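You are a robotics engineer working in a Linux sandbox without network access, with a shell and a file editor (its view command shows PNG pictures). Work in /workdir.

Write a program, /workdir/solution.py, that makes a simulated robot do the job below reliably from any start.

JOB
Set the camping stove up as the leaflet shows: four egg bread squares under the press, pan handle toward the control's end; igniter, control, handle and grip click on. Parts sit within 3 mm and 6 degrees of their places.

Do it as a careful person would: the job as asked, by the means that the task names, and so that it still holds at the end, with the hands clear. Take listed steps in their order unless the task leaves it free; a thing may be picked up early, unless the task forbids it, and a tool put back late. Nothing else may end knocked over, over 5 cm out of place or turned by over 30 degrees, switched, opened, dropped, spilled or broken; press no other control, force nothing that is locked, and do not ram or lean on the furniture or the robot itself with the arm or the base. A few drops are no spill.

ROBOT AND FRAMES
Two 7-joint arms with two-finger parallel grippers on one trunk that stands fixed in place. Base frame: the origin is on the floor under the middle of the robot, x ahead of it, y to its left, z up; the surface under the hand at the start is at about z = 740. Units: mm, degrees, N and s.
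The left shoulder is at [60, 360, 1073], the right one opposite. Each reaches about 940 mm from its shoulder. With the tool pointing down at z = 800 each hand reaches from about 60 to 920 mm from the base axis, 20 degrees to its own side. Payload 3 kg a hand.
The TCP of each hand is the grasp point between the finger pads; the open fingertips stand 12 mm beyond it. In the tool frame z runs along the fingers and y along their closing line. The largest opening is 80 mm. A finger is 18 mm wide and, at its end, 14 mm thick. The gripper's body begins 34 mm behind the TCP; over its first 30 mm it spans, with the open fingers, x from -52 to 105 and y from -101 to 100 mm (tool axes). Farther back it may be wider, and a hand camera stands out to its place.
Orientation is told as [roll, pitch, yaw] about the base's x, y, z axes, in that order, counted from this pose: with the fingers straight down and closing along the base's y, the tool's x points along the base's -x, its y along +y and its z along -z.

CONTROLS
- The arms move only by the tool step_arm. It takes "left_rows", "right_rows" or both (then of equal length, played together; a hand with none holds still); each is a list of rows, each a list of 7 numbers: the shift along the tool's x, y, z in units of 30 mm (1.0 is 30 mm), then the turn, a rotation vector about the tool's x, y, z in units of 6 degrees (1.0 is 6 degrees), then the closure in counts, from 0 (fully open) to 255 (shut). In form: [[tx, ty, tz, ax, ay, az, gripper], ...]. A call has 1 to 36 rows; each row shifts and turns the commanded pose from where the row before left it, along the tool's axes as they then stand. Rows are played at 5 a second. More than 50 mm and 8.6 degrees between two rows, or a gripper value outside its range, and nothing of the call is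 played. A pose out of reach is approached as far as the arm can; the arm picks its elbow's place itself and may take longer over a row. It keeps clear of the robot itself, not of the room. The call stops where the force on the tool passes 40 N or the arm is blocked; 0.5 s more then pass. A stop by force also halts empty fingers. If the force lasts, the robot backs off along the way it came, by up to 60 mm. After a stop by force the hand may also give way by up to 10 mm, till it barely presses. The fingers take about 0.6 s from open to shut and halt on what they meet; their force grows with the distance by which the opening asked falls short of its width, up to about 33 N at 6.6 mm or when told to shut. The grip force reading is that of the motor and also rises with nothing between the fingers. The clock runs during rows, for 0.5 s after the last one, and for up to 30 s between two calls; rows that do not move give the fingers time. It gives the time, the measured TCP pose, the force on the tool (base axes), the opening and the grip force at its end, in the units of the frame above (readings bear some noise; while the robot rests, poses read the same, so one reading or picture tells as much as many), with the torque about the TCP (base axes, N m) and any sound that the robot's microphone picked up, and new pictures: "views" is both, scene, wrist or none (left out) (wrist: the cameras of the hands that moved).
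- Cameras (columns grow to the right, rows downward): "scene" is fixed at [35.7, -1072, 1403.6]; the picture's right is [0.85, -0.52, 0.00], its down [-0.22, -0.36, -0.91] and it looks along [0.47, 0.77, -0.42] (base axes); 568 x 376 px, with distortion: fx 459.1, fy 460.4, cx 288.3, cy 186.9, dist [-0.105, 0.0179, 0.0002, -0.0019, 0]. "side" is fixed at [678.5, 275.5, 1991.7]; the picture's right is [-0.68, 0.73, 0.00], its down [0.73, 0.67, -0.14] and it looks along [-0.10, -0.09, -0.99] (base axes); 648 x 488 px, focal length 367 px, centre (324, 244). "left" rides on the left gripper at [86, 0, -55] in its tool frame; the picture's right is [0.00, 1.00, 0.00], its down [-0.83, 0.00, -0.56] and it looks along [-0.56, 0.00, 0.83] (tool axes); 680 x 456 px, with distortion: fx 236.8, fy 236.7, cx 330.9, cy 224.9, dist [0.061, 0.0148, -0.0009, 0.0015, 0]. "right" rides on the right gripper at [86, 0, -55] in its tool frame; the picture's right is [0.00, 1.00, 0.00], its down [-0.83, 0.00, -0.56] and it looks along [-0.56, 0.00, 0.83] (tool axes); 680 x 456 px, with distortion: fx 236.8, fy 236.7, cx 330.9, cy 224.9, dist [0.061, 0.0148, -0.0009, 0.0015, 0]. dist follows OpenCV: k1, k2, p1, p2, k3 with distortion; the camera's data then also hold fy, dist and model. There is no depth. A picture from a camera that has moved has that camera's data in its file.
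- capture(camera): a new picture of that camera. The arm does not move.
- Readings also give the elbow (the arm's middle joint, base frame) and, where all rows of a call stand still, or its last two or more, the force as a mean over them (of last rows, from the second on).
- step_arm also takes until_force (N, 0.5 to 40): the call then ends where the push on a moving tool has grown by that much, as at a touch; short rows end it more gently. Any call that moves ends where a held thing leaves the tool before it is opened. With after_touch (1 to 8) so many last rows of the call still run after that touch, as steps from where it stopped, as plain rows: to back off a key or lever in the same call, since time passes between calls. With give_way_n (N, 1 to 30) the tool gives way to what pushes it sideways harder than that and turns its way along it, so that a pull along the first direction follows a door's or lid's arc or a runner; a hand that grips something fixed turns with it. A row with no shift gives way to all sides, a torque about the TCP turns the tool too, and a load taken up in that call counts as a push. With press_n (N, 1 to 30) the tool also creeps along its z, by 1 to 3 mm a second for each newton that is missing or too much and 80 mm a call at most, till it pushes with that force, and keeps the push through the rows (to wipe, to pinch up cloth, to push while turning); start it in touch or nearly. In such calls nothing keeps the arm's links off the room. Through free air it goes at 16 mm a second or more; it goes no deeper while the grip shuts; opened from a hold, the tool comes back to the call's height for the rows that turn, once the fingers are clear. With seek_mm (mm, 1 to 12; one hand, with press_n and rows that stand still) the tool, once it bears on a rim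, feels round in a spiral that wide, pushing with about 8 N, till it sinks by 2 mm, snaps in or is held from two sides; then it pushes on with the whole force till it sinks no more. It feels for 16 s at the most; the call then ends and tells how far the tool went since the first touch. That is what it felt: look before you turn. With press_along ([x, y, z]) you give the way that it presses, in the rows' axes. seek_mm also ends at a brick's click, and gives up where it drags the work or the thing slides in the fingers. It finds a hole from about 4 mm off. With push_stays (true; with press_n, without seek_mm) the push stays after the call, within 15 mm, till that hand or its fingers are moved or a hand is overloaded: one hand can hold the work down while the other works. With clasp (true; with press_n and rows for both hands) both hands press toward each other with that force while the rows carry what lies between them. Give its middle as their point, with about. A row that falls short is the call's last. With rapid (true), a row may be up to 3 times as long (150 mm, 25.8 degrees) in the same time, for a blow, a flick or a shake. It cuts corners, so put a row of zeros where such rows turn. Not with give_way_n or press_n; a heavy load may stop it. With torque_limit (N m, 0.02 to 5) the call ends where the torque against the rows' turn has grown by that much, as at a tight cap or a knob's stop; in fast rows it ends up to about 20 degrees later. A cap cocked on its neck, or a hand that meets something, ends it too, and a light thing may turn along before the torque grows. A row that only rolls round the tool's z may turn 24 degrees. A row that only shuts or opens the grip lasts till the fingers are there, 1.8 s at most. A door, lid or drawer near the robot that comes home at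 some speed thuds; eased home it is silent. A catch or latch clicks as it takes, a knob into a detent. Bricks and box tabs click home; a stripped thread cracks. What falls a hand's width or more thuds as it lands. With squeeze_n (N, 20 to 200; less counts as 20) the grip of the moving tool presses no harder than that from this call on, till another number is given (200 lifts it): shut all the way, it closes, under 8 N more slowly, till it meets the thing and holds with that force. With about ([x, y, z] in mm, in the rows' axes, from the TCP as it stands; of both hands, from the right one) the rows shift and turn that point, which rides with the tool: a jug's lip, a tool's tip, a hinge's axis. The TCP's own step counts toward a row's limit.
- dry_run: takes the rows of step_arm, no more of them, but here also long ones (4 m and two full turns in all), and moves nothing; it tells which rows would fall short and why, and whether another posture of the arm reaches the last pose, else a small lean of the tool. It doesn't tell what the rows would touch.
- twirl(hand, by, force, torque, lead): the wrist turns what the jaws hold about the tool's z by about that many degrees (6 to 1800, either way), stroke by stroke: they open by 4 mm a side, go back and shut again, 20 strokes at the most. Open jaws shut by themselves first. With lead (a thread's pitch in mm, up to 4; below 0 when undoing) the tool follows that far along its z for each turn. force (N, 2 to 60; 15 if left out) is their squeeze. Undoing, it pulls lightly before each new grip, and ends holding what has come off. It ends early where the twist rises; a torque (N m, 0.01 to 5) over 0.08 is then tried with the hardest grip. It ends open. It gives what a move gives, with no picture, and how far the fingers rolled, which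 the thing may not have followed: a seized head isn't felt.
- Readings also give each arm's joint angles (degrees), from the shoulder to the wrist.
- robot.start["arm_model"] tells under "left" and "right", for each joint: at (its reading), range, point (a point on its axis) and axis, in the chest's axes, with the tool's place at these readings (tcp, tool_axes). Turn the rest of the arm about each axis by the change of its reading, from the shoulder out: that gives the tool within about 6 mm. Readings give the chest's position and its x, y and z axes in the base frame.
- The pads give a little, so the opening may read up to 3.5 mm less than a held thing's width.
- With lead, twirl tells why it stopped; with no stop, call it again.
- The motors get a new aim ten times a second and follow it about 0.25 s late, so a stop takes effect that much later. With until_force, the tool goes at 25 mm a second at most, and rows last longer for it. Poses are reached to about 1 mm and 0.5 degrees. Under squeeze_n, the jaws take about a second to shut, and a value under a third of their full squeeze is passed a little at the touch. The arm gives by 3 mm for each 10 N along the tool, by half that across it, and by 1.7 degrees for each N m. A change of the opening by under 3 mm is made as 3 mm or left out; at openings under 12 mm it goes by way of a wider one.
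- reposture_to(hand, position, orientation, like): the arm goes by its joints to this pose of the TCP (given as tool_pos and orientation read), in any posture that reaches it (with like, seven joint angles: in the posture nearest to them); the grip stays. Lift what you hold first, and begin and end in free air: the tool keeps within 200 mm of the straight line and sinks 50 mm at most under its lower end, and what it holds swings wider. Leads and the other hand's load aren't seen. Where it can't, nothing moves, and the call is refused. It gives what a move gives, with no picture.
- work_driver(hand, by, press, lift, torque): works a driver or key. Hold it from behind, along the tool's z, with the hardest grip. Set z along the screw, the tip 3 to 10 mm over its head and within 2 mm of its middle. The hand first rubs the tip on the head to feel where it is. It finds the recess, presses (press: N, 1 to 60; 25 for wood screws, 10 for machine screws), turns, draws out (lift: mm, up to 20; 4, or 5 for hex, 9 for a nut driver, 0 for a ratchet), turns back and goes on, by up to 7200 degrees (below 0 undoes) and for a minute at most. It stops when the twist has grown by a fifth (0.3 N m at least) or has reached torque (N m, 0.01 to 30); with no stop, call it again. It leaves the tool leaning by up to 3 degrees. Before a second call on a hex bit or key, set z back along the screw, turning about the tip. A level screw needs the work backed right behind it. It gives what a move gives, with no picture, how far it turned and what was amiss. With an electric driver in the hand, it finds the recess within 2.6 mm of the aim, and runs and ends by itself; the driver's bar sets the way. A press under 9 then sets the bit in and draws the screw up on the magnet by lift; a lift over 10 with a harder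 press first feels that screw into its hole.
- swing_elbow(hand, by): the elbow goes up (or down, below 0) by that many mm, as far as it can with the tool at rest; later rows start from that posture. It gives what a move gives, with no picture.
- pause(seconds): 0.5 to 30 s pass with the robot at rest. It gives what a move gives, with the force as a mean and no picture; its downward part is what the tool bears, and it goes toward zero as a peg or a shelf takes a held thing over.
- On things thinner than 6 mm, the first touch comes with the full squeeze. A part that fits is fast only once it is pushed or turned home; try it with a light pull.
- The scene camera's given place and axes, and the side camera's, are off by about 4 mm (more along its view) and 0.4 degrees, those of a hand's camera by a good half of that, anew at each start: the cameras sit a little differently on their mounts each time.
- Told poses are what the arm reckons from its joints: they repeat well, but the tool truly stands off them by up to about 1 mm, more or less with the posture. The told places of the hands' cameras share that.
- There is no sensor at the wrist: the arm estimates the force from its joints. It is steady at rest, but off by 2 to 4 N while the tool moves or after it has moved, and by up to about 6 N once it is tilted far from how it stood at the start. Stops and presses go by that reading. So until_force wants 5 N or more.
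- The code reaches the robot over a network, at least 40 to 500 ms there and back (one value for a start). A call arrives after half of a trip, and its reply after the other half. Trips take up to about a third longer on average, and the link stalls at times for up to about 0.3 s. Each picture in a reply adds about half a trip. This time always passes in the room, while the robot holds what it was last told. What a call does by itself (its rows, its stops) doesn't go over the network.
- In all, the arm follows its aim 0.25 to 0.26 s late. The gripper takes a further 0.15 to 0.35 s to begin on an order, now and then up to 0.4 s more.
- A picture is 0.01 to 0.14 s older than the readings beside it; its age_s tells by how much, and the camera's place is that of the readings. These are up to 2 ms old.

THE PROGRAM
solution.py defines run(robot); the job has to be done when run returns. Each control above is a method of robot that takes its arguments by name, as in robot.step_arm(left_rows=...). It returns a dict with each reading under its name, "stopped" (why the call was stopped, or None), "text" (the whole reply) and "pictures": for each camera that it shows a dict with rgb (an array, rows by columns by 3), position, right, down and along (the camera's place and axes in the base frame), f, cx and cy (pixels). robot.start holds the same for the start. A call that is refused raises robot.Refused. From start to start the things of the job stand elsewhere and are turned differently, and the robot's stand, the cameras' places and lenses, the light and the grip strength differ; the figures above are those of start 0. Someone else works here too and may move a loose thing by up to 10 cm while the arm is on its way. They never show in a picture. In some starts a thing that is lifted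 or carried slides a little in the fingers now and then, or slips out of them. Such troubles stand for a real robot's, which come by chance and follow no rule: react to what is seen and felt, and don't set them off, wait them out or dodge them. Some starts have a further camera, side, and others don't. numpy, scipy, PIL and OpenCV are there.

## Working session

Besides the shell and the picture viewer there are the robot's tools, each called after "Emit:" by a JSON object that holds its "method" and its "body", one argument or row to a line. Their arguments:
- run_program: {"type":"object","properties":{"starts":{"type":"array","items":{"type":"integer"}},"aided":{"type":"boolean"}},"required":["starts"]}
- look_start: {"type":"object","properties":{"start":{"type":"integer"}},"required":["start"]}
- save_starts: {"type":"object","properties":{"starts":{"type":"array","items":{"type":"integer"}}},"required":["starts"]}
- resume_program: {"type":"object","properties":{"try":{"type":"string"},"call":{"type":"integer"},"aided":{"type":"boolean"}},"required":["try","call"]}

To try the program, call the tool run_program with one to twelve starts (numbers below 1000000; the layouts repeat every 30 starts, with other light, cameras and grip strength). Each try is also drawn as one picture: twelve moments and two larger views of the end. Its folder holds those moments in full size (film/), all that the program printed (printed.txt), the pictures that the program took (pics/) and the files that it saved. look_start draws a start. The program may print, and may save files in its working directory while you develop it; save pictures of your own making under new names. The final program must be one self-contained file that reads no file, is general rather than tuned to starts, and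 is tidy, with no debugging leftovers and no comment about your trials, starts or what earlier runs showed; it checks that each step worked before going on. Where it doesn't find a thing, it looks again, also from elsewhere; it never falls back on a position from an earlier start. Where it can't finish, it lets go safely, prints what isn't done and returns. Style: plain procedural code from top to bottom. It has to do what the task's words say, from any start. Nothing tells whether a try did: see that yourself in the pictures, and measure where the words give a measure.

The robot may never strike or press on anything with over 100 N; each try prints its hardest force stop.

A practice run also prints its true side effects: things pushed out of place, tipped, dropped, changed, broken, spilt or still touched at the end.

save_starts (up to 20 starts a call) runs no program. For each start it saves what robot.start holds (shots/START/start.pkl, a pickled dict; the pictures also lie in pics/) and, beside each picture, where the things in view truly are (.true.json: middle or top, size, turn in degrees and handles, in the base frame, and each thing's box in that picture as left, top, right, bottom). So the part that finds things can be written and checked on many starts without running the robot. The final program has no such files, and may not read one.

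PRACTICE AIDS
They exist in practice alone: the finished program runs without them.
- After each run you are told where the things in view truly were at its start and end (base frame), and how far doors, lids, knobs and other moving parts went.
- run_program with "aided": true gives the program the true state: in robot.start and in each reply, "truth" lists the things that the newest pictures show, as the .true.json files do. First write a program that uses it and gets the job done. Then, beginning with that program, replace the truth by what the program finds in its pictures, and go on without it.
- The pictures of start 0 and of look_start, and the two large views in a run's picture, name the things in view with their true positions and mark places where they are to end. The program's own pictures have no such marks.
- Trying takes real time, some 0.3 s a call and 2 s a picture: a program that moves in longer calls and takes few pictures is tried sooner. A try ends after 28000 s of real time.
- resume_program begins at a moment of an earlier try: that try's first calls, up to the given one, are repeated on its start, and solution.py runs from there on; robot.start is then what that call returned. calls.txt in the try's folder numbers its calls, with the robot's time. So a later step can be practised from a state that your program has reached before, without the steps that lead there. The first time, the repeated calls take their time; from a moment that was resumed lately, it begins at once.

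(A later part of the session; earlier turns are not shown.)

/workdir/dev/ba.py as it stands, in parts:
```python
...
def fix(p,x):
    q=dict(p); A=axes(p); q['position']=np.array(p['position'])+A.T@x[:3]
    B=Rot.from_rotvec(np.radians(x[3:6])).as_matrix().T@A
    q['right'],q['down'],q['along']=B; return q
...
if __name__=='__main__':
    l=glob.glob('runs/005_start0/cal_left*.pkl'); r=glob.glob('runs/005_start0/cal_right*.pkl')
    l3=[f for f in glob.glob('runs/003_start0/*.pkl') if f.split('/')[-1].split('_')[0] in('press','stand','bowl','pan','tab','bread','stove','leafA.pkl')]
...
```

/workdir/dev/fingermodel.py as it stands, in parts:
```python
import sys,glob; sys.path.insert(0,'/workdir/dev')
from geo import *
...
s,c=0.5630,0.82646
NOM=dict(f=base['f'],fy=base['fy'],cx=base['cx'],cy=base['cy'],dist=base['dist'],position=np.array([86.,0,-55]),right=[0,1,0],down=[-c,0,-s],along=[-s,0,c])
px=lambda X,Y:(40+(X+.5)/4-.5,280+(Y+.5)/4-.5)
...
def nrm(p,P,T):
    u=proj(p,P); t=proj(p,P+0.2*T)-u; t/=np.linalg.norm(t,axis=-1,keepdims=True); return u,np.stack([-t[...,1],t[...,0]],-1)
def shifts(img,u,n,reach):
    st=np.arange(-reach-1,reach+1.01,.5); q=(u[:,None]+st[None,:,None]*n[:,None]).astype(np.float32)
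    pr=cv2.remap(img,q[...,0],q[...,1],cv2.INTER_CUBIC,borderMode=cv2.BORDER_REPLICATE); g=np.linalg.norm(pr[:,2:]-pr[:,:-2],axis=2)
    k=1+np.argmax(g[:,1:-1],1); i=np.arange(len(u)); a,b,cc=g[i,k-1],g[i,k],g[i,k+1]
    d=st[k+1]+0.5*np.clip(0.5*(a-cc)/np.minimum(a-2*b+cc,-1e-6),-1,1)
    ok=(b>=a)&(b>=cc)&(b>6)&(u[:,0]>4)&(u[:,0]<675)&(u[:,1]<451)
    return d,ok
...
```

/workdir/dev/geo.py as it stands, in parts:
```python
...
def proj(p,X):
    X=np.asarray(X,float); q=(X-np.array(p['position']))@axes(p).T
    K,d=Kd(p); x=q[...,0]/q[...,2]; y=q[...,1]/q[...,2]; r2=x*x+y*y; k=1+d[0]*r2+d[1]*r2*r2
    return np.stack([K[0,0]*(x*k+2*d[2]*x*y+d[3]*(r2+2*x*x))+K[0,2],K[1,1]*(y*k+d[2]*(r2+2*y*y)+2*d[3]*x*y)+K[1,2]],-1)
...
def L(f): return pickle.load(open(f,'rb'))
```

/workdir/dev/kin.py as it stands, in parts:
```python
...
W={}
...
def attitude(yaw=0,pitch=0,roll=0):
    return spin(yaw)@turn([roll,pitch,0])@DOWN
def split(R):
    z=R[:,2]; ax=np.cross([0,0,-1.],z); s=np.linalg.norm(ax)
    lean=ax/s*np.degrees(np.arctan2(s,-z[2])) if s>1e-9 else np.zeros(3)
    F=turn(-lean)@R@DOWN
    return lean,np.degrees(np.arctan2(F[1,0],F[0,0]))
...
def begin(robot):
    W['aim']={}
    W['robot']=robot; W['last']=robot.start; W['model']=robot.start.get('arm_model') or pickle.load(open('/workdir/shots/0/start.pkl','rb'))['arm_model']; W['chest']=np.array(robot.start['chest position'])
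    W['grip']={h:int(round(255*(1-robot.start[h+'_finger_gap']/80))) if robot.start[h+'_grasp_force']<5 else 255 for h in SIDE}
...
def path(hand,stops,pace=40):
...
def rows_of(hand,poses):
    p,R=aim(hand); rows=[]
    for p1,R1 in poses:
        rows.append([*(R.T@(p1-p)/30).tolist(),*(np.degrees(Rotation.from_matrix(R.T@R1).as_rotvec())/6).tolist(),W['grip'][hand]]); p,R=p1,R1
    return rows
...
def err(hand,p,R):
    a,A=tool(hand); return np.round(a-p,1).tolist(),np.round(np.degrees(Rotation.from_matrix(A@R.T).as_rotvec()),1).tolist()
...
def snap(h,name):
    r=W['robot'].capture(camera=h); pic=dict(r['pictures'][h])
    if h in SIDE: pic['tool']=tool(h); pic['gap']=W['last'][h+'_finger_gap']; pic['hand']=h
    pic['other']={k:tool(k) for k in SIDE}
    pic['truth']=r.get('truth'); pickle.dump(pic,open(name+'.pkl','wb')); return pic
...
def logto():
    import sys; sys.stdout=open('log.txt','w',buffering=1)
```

```bash
cd /workdir; cat > dev/meas.py <<'E'
import sys,glob; sys.path.insert(0,'/workdir/dev')
from geo import *
from ba import fix
from fingermodel import nrm,shifts
from scipy.optimize import least_squares
np.set_printoptions(suppress=True,precision=2,linewidth=170)
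_,xs=pickle.load(open('/workdir/tmp/finger.pkl','rb'))
XL=xs[0]-[0,.45,.3,0,0,0]; XR=xs[1]-[0,.45,.3,0,0,0]
def load(f,h):
    p=fix(L(f),XL if h=='l' else XR); p['img']=cv2.GaussianBlur(p['rgb'].astype(np.float32),(0,0),0.5); p['name']=f.split('/')[-1]; return p
def circ(x,y,r,z,n=48,a0=0,a1=360):
    a=np.radians(a0+(np.arange(n)+.5)*(a1-a0)/n); return np.c_[x+r*np.cos(a),y+r*np.sin(a),np.full(n,z)],np.c_[-np.sin(a),np.cos(a),0*a]
def seg(a,b,n=16):
    a=np.array(a,float);b=np.array(b,float); f=((np.arange(n)+.5)/n)[:,None]; return a+f*(b-a),np.tile((b-a)/np.linalg.norm(b-a),(n,1))
def put(cs,x,y,yaw):
    c,s=np.cos(np.radians(yaw)),np.sin(np.radians(yaw)); R=np.array([[c,-s,0],[s,c,0],[0,0,1]])
    return np.vstack([k[0] for k in cs])@R.T+[x,y,0],np.vstack([k[1] for k in cs])@R.T
def fit(model,x,views,reaches=(4,2.5,1.5,1.5)):
    keys=list(x); v=np.array([x[k] for k in keys],float); v0=v.copy()
    for reach in reaches:
        O=[]
        for p in views:
            u,n=nrm(p,*model(dict(zip(keys,v)),p)); d,ok=shifts(p['img'],u,n,reach); ok&=(u[:,1]<285)&(u[:,1]>3)|((abs(u[:,0]-331)<70)&(u[:,1]<400)); O.append((u+d[:,None]*n,n,ok))
        f=lambda v:np.concatenate([np.sum((proj(p,model(dict(zip(keys,v)),p)[0])-o[0])*o[1],1)[o[2]] for p,o in zip(views,O)]+[(v-v0)*0.02])
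        s=least_squares(f,v,loss='cauchy',f_scale=0.4); v=s.x
    print({k:round(float(a),2) for k,a in zip(keys,v)},'med',round(np.median(abs(s.fun)),2),len(s.fun)); return dict(zip(keys,v))
def overlay(model,x,views,out,size=480,cols=4):
    T=[]
    for p in views:
        u=proj(p,model(x,p)[0]); lo=u.min(0);hi=u.max(0); c=(lo+hi)/2; w=max(hi-lo)*1.25+8; k=size/w
        M=np.array([[k,0,size/2-k*c[0]],[0,k,size/2-k*c[1]]]); im=cv2.warpAffine((255*(p['rgb'][:,:,::-1]/255)**.7).astype(np.uint8),M,(size,size),flags=cv2.INTER_CUBIC)
        for q in u: cv2.circle(im,tuple(int(a) for a in (k*(q-c)+size/2)*16),16,(0,0,255),-1,cv2.LINE_AA,4)
        T.append(im[::-1,::-1])
    if out is None: return T
    sheet(T,out,cols)
def sheet(T,out,cols=4):
    T=list(T)
    while len(T)%cols: T.append(T[0]*0)
    cv2.imwrite(out,np.vstack([np.hstack(T[i:i+cols]) for i in range(0,len(T),cols)]))
def near(p,x,y,r,z,n=12,w=60):
    a=np.degrees(np.arctan2(p['position'][1]-y,p['position'][0]-x)); return circ(x,y,r,z,n,a-w,a+w)
def sides(p,x,y,r,z0,z1,n=6):
    d=np.array(p['position'][:2])-[x,y]; a=np.arctan2(d[1],d[0]); b=np.arccos(min(1,r/np.linalg.norm(d)))
    return [seg([x+r*np.cos(a+s*b),y+r*np.sin(a+s*b),z0],[x+r*np.cos(a+s*b),y+r*np.sin(a+s*b),z1],n) for s in(-1,1)]
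E
cat > tmp/m1.py <<'E'
import sys; sys.path.insert(0,'/workdir/dev')
from meas import *
V=[load(f,'l') for f in sorted(glob.glob('runs/005_start0/cal_left*.pkl'))]+[load(f'runs/003_start0/stove_{k}.pkl','l') for k in 'abcdef']
VR=[load(f,'r') for f in sorted(glob.glob('runs/005_start0/cal_right*.pkl'))]
def top(m,p):
    a,b,z=m['a'],m['b'],m['z']; return put([seg([a,-b,z],[a,b,z]),seg([-a,-b,z],[-a,b,z]),seg([-a,b,z],[a,b,z]),seg([-a,-b,z],[a,-b,z])],m['x'],m['y'],m['yaw'])
s=fit(top,dict(x=602,y=72,yaw=179,a=120,b=90,z=800),V,(7,4,2.5,1.5,1.5)); fit(top,s,VR)
def loc(m):
    d=np.array([m['x']-s['x'],m['y']-s['y']]); a=np.radians(s['yaw']); print('   local',np.array([[np.cos(a),np.sin(a)],[-np.sin(a),np.cos(a)]])@d)
disc=lambda m,p:put([circ(m['x'],m['y'],m['r'],m['z'])],0,0,0)
d=fit(disc,dict(x=632,y=71,r=48,z=802),V,(6,4,2,1.5)); loc(d); fit(disc,d,VR)
peg=lambda m,p:put([circ(m['x'],m['y'],m['rt'],m['z'],16),*sides(p,m['x'],m['y'],m['r'],m['z']-9,m['z']-2,4)],0,0,0)
sp=fit(peg,dict(x=d['x'],y=d['y'],r=8.5,rt=7.5,z=816),V,(3,2,1.5)); loc(sp)
ig=fit(peg,dict(x=d['x']+0.7,y=d['y']+38,r=3,rt=2.5,z=812),V,(4,3,2,1.5)); loc(ig)
co=fit(peg,dict(x=s['x']-88,y=s['y']+57,r=3,rt=2.5,z=812),[V[i] for i in(0,1,3,4,5,6,7,11,12)],(5,3,2,1.5)); loc(co)
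sheet(overlay(top,s,[V[7]],None)+overlay(disc,d,[V[7],V[9],V[10]],None)+overlay(peg,sp,[V[9],V[10]],None)+overlay(peg,ig,[V[4],V[9],V[10]],None)+overlay(peg,co,[V[7],V[11],V[12]],None),'tmp/a.png')
E
python3 tmp/m1.py
```

```text
{'x': 603.5, 'y': 71.19, 'yaw': 178.88, 'a': 117.4, 'b': 87.4, 'z': 798.02} med 0.26 521
{'x': 602.73, 'y': 70.92, 'yaw': 178.89, 'a': 118.24, 'b': 88.03, 'z': 796.23} med 0.22 269
{'x': 632.82, 'y': 70.57, 'r': 48.82, 'z': 802.89} med 0.28 528
   local [-29.33   0.05]
{'x': 632.76, 'y': 70.34, 'r': 49.05, 'z': 801.11} med 0.21 240
{'x': 632.93, 'y': 70.64, 'r': 7.79, 'rt': 8.01, 'z': 815.28} med 0.3 281
   local [-29.44  -0.02]
{'x': 632.51, 'y': 109.03, 'r': 1.3, 'rt': 1.17, 'z': 813.49} med 0.53 241
   local [-28.26 -38.4 ]
{'x': 516.05, 'y': 127.85, 'r': 3.44, 'rt': 2.55, 'z': 810.73} med 0.3 145
   local [ 88.54 -54.94]/workdir/dev/meas.py:43: RuntimeWarning: invalid value encountered in arccos
  d=np.array(p['position'][:2])-[x,y]; a=np.arctan2(d[1],d[0]); b=np.arccos(min(1,r/np.linalg.norm(d)))
```

View /workdir/tmp/a.png

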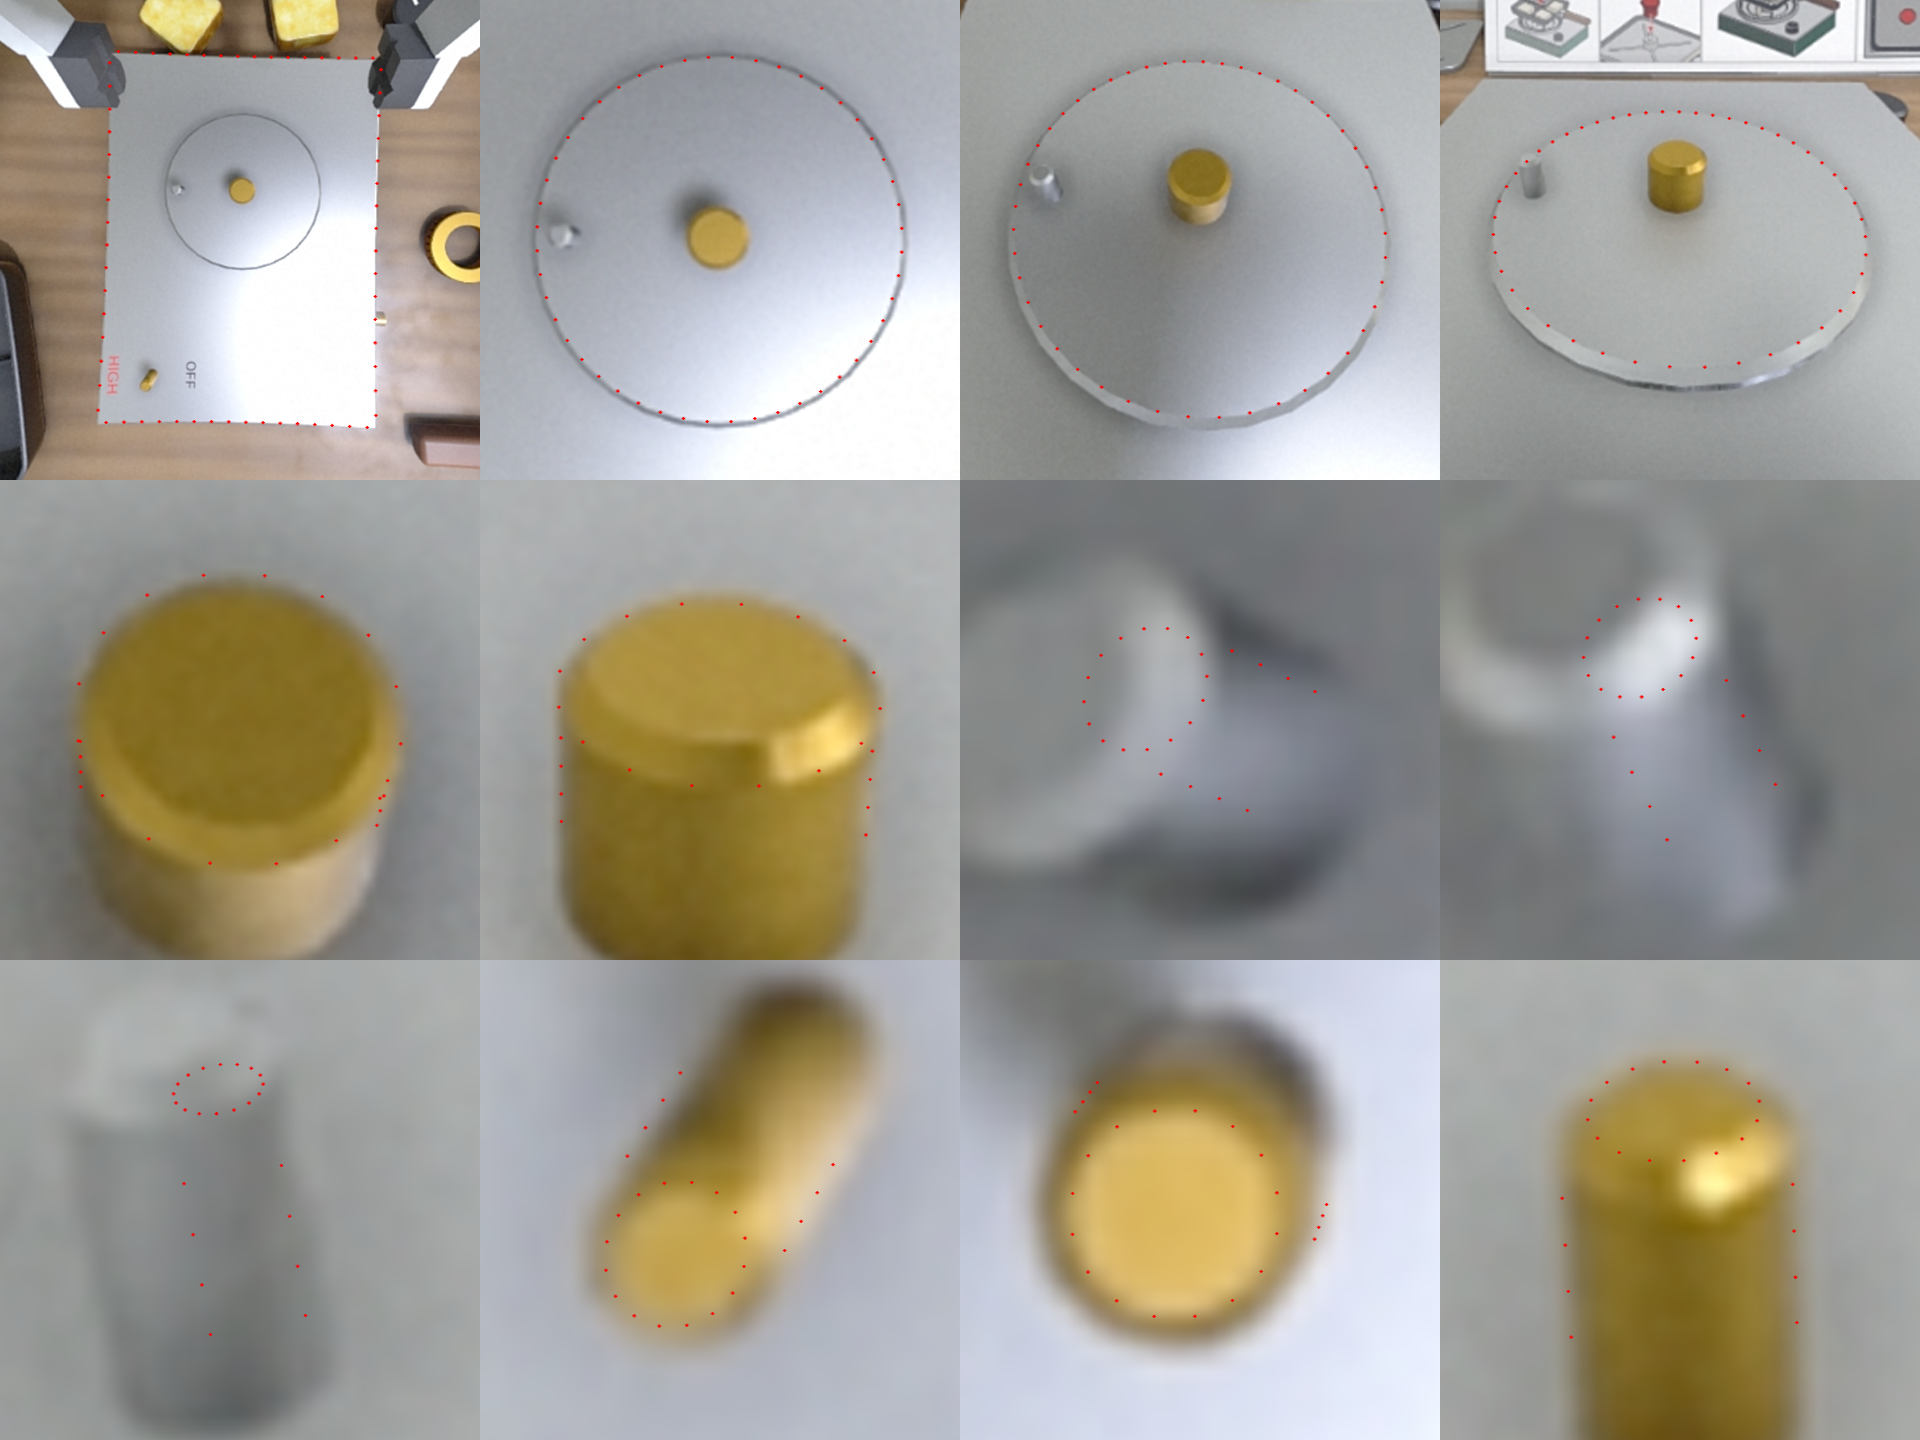

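```bash
cd /workdir; cat > tmp/m2.py <<'E'
import sys,warnings; sys.path.insert(0,'/workdir/dev'); warnings.simplefilter('ignore')
from meas import *
d='runs/003_start0/'
LL=lambda *k:[load(d+a+'.pkl','l') for a in k]
RR=lambda *k:[load(d+a+'.pkl','r') for a in k]
T=[]
V=LL('bowl_a','bowl_b','bowl_c')
bowl=lambda m,p:put([circ(0,0,m['ro'],m['zo']),circ(0,0,m['ri'],m['zi'])],m['x'],m['y'],0)
b=fit(bowl,dict(x=574,y=537,ro=80,zo=755,ri=50.5,zi=743),V); T+=overlay(bowl,b,[V[0],V[2]],None)
V=LL('stand_a','stand_c','press_a','bowl_b','bread_a','tab_a')
def stand(m,p):
    cs=[circ(0,0,m['ro'],m['z0']),circ(0,0,m['ri'],m['z0'])]
    for k in range(4): cs.append(put([seg([m['r1'],0,m['zt']],[m['r2'],0,m['zt']],4)],0,0,45+90*k))
    return put(cs,m['x'],m['y'],m['yaw'])
T+=overlay(stand,dict(x=854,y=519,yaw=-160-45,ro=73.5,ri=67,z0=745,r1=38,r2=73,zt=787),[V[1],V[3]],None)
V=LL('pan_a','pan_b','pan_c','tab_a','tab_b')
def pan(m,p):
    a=m['a']; cs=[put([seg([a,-60,m['z']],[a,60,m['z']])],0,0,90*k) for k in range(4)]
    return put(cs,m['x'],m['y'],m['yaw'])
s=fit(pan,dict(x=491.8,y=312.1,yaw=10,a=80,z=768),V[:3]); T+=overlay(pan,s,V[:2],None)
def tab(m,p):
    return put([seg([84,m['w'],m['z']],[m['e'],m['w'],m['z']],6),seg([84,-m['w'],m['z']],[m['e'],-m['w'],m['z']],6),seg([m['e'],-m['w'],m['z']],[m['e'],m['w'],m['z']],6),circ(m['px'],0,m['r'],m['zp'],12)],s['x'],s['y'],s['yaw'])
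t=fit(tab,dict(w=11,e=113,z=763,px=101,r=3,zp=773),[V[0],V[1],V[3],V[4]],(3,2,1.5)); T+=overlay(tab,t,[V[0],V[4]],None)
V=LL('press_a','stand_c','bread_a','leafA')
def press(m,p):
    a=m['a']; cs=[put([seg([a,-50,m['z']],[a,50,m['z']])],0,0,90*k) for k in range(4)]+[circ(0,0,m['r'],m['zh'],20),circ(0,0,3,774,8)]
    return put(cs,m['x'],m['y'],m['yaw'])
s=fit(press,dict(x=911,y=309,yaw=10,a=66,z=744,r=12,zh=760),V[:3],(3,2,1.5)); T+=overlay(press,s,V[1:3],None)
V=LL('bread_a','tab_a','pan_b')
def bread(m,p):
    a=m['a']; return put([put([seg([a,-18,m['z']],[a,18,m['z']])],0,0,90*k) for k in range(4)],m['x'],m['y'],m['yaw'])
s=fit(bread,dict(x=706,y=320,yaw=2,a=24,z=757),V,(3,2,1.5)); T+=overlay(bread,s,V[:2],None)
sheet(T,'tmp/a.png')
V=RR('base_a','base_b','ring_a','ring_b')
m=lambda m,p:put([circ(0,0,m['r'],m['z']),circ(0,0,m['r2'],m['z2'],24),circ(0,0,m['r3'],m['z2'],16)],m['x'],m['y'],0)
fit(m,dict(x=627,y=-206,r=27,z=758,r2=16.5,z2=763,r3=9),V,(2,1.5,1.5))
m=lambda m,p:put([circ(0,0,m['r'],m['z']),circ(0,0,m['r2'],m['z'],24)],m['x'],m['y'],0)
fit(m,dict(x=591,y=-105,r=28,z=751,r2=17),V,(2,1.5,1.5))
V=RR('handle_a','handle_b','igniter_a','igniter_b')
m=lambda m,p:put([circ(0,0,m['r'],m['z'],24),seg([20,m['w'],m['zw']],[105,m['w'],m['zw']]),seg([20,-m['w'],m['zw']],[105,-m['w'],m['zw']])],m['x'],m['y'],m['yaw'])
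fit(m,dict(x=442,y=-176.5,yaw=91,r=12,z=756,w=10.5,zw=753),V,(2,1.5,1.5))
E
python3 tmp/m2.py
```

```text
{'x': 575.61, 'y': 537.21, 'ro': 80.26, 'zo': 755.5, 'ri': 52.54, 'zi': 743.24} med 0.12 288
{'x': 492.16, 'y': 312.86, 'yaw': 10.0, 'a': 78.9, 'z': 767.38} med 0.44 170
{'w': 10.37, 'e': 111.02, 'z': 764.2, 'px': 99.15, 'r': 3.56, 'zp': 774.08} med 0.41 119
{'x': 912.09, 'y': 308.18, 'yaw': 10.31, 'a': 66.03, 'z': 746.3, 'r': 11.87, 'zh': 761.49} med 0.25 202
{'x': 706.2, 'y': 319.38, 'yaw': 1.99, 'a': 24.05, 'z': 758.33} med 0.36 196
{'x': 626.71, 'y': -206.64, 'r': 26.87, 'z': 757.54, 'r2': 16.12, 'z2': 763.1, 'r3': 8.23} med 0.25 352
{'x': 590.61, 'y': -106.01, 'r': 27.85, 'z': 750.42, 'r2': 17.49} med 0.35 280
{'x': 441.89, 'y': -177.04, 'yaw': 91.12, 'r': 12.13, 'z': 754.67, 'w': 11.26, 'zw': 753.27} med 0.29 167
```

View /workdir/tmp/a.png

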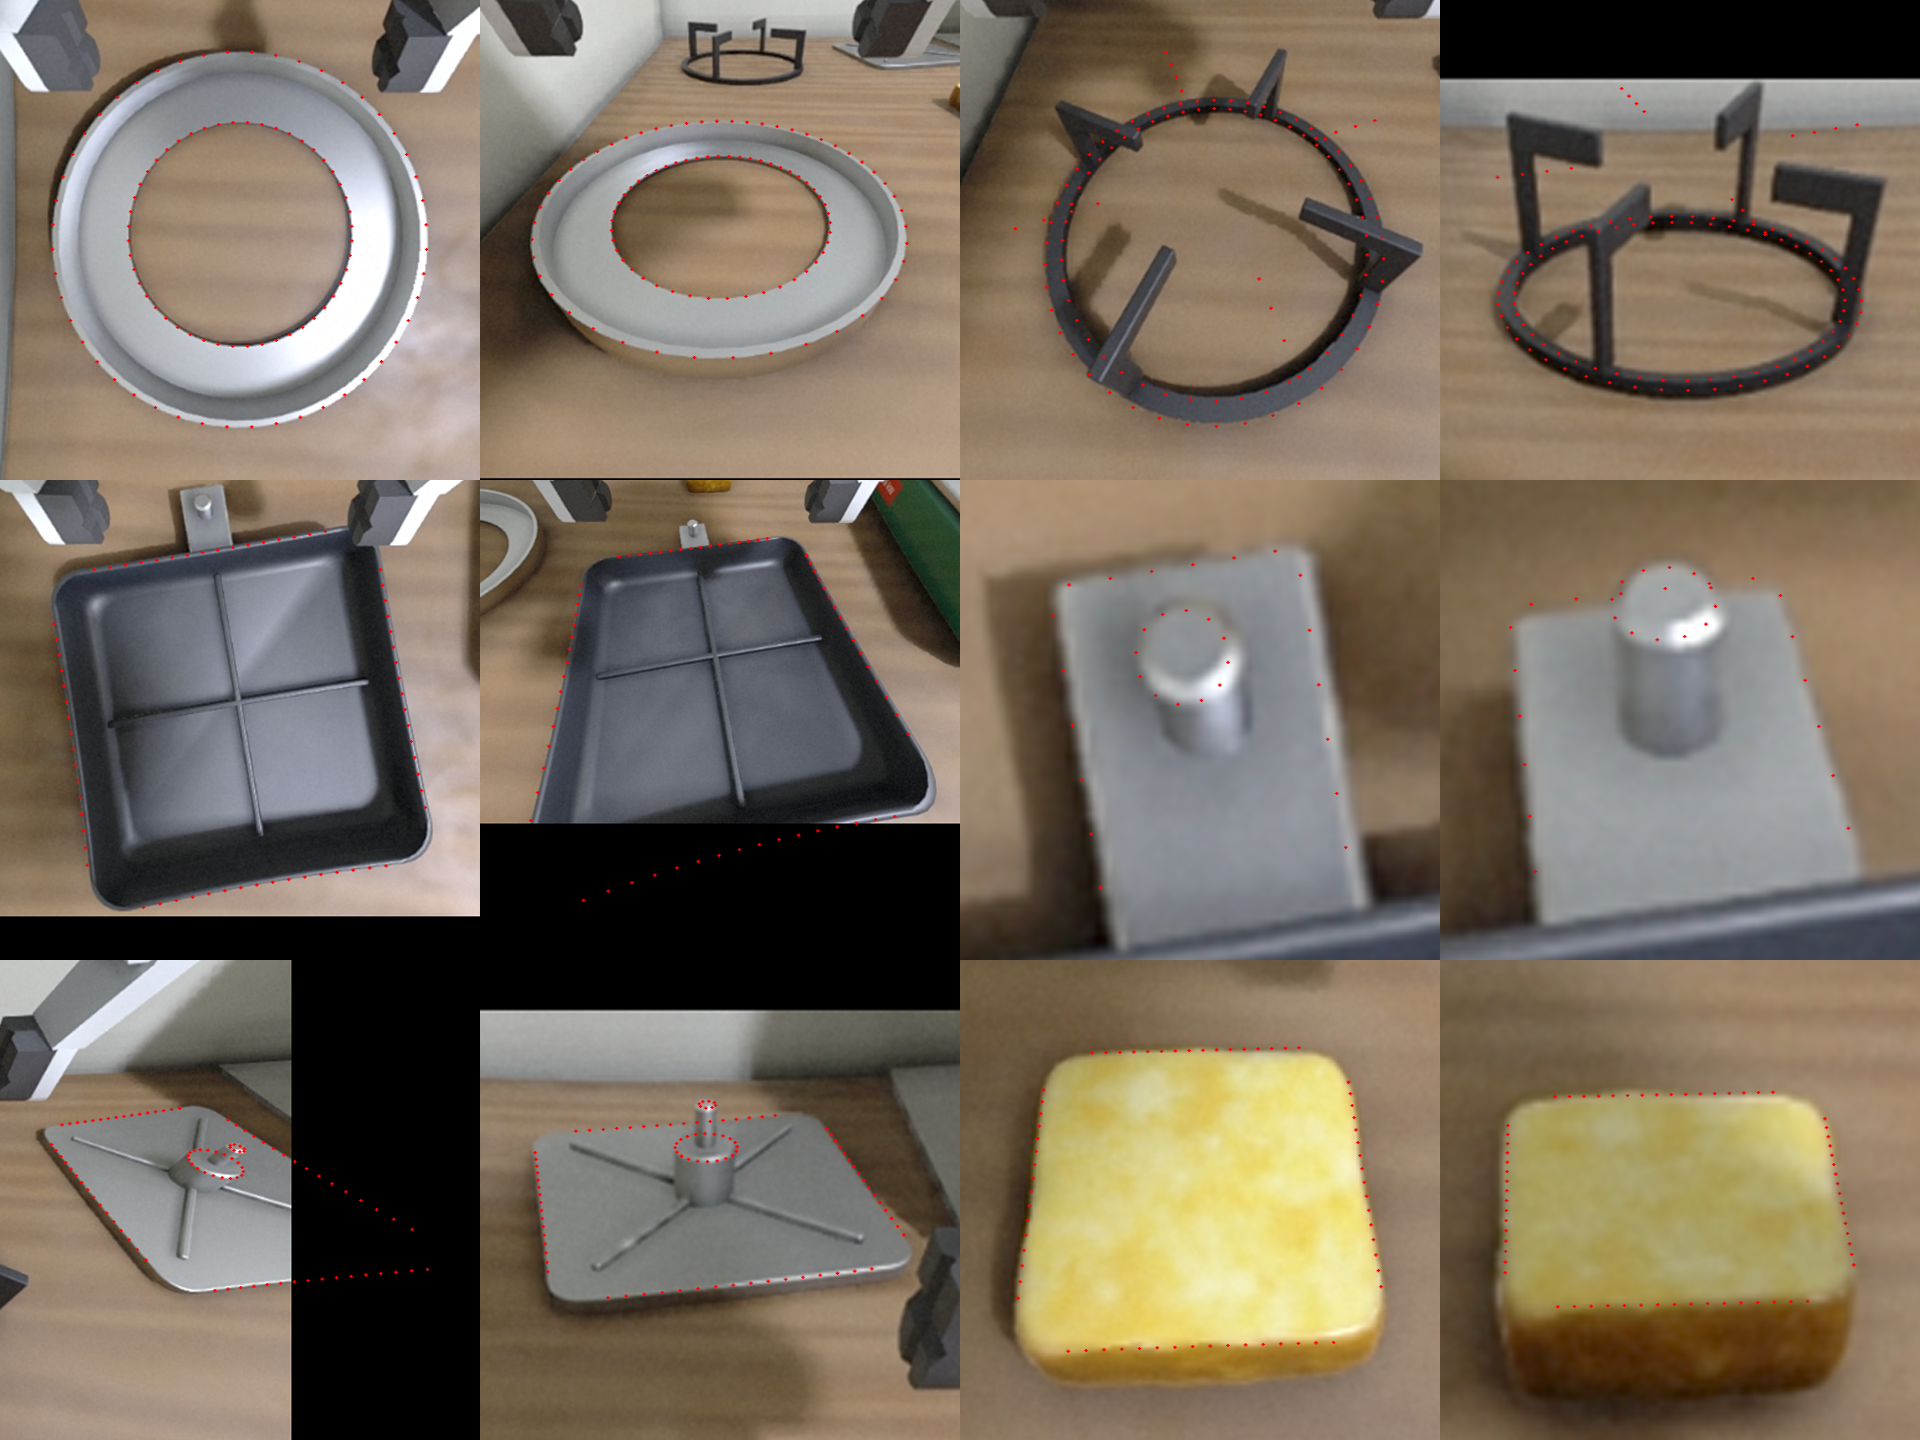

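```bash
cd /workdir
cat dev/kin.py > solution.py; cat >> solution.py <<'E'
def both(a,b):
    ra=rows_of('left',path('left',[a])); rb=rows_of('right',path('right',[b])); n=max(len(ra),len(rb))
    ra+=[[0]*7]*(n-len(ra)); rb+=[[0]*7]*(n-len(rb))
    W['last']=W['robot'].step_arm(left_rows=ra+[[0]*7],right_rows=rb+[[0]*7]); W['aim']={'left':a,'right':b}
    if W['last']['stopped']: print(W['last']['stopped'])
def run(robot):
    logto(); begin(robot)
    for k,(l,r,p) in enumerate([((560,330,1010),(560,-280,1010),18),((740,330,1000),(740,-280,1000),10),((720,90,1000),(620,-400,1010),12),((540,90,1010),(480,-380,1010),16)]):
        both((np.array(l,float),attitude(0,p)),(np.array(r,float),attitude(0,p)))
        print(W['last']['left_joint angles'],W['last']['right_joint angles'],err('left',l,attitude(0,p)))
        snap('left',f'sl{k}')
        if k<3: snap('right',f'sr{k}')
E
```

```text
(no output)
```

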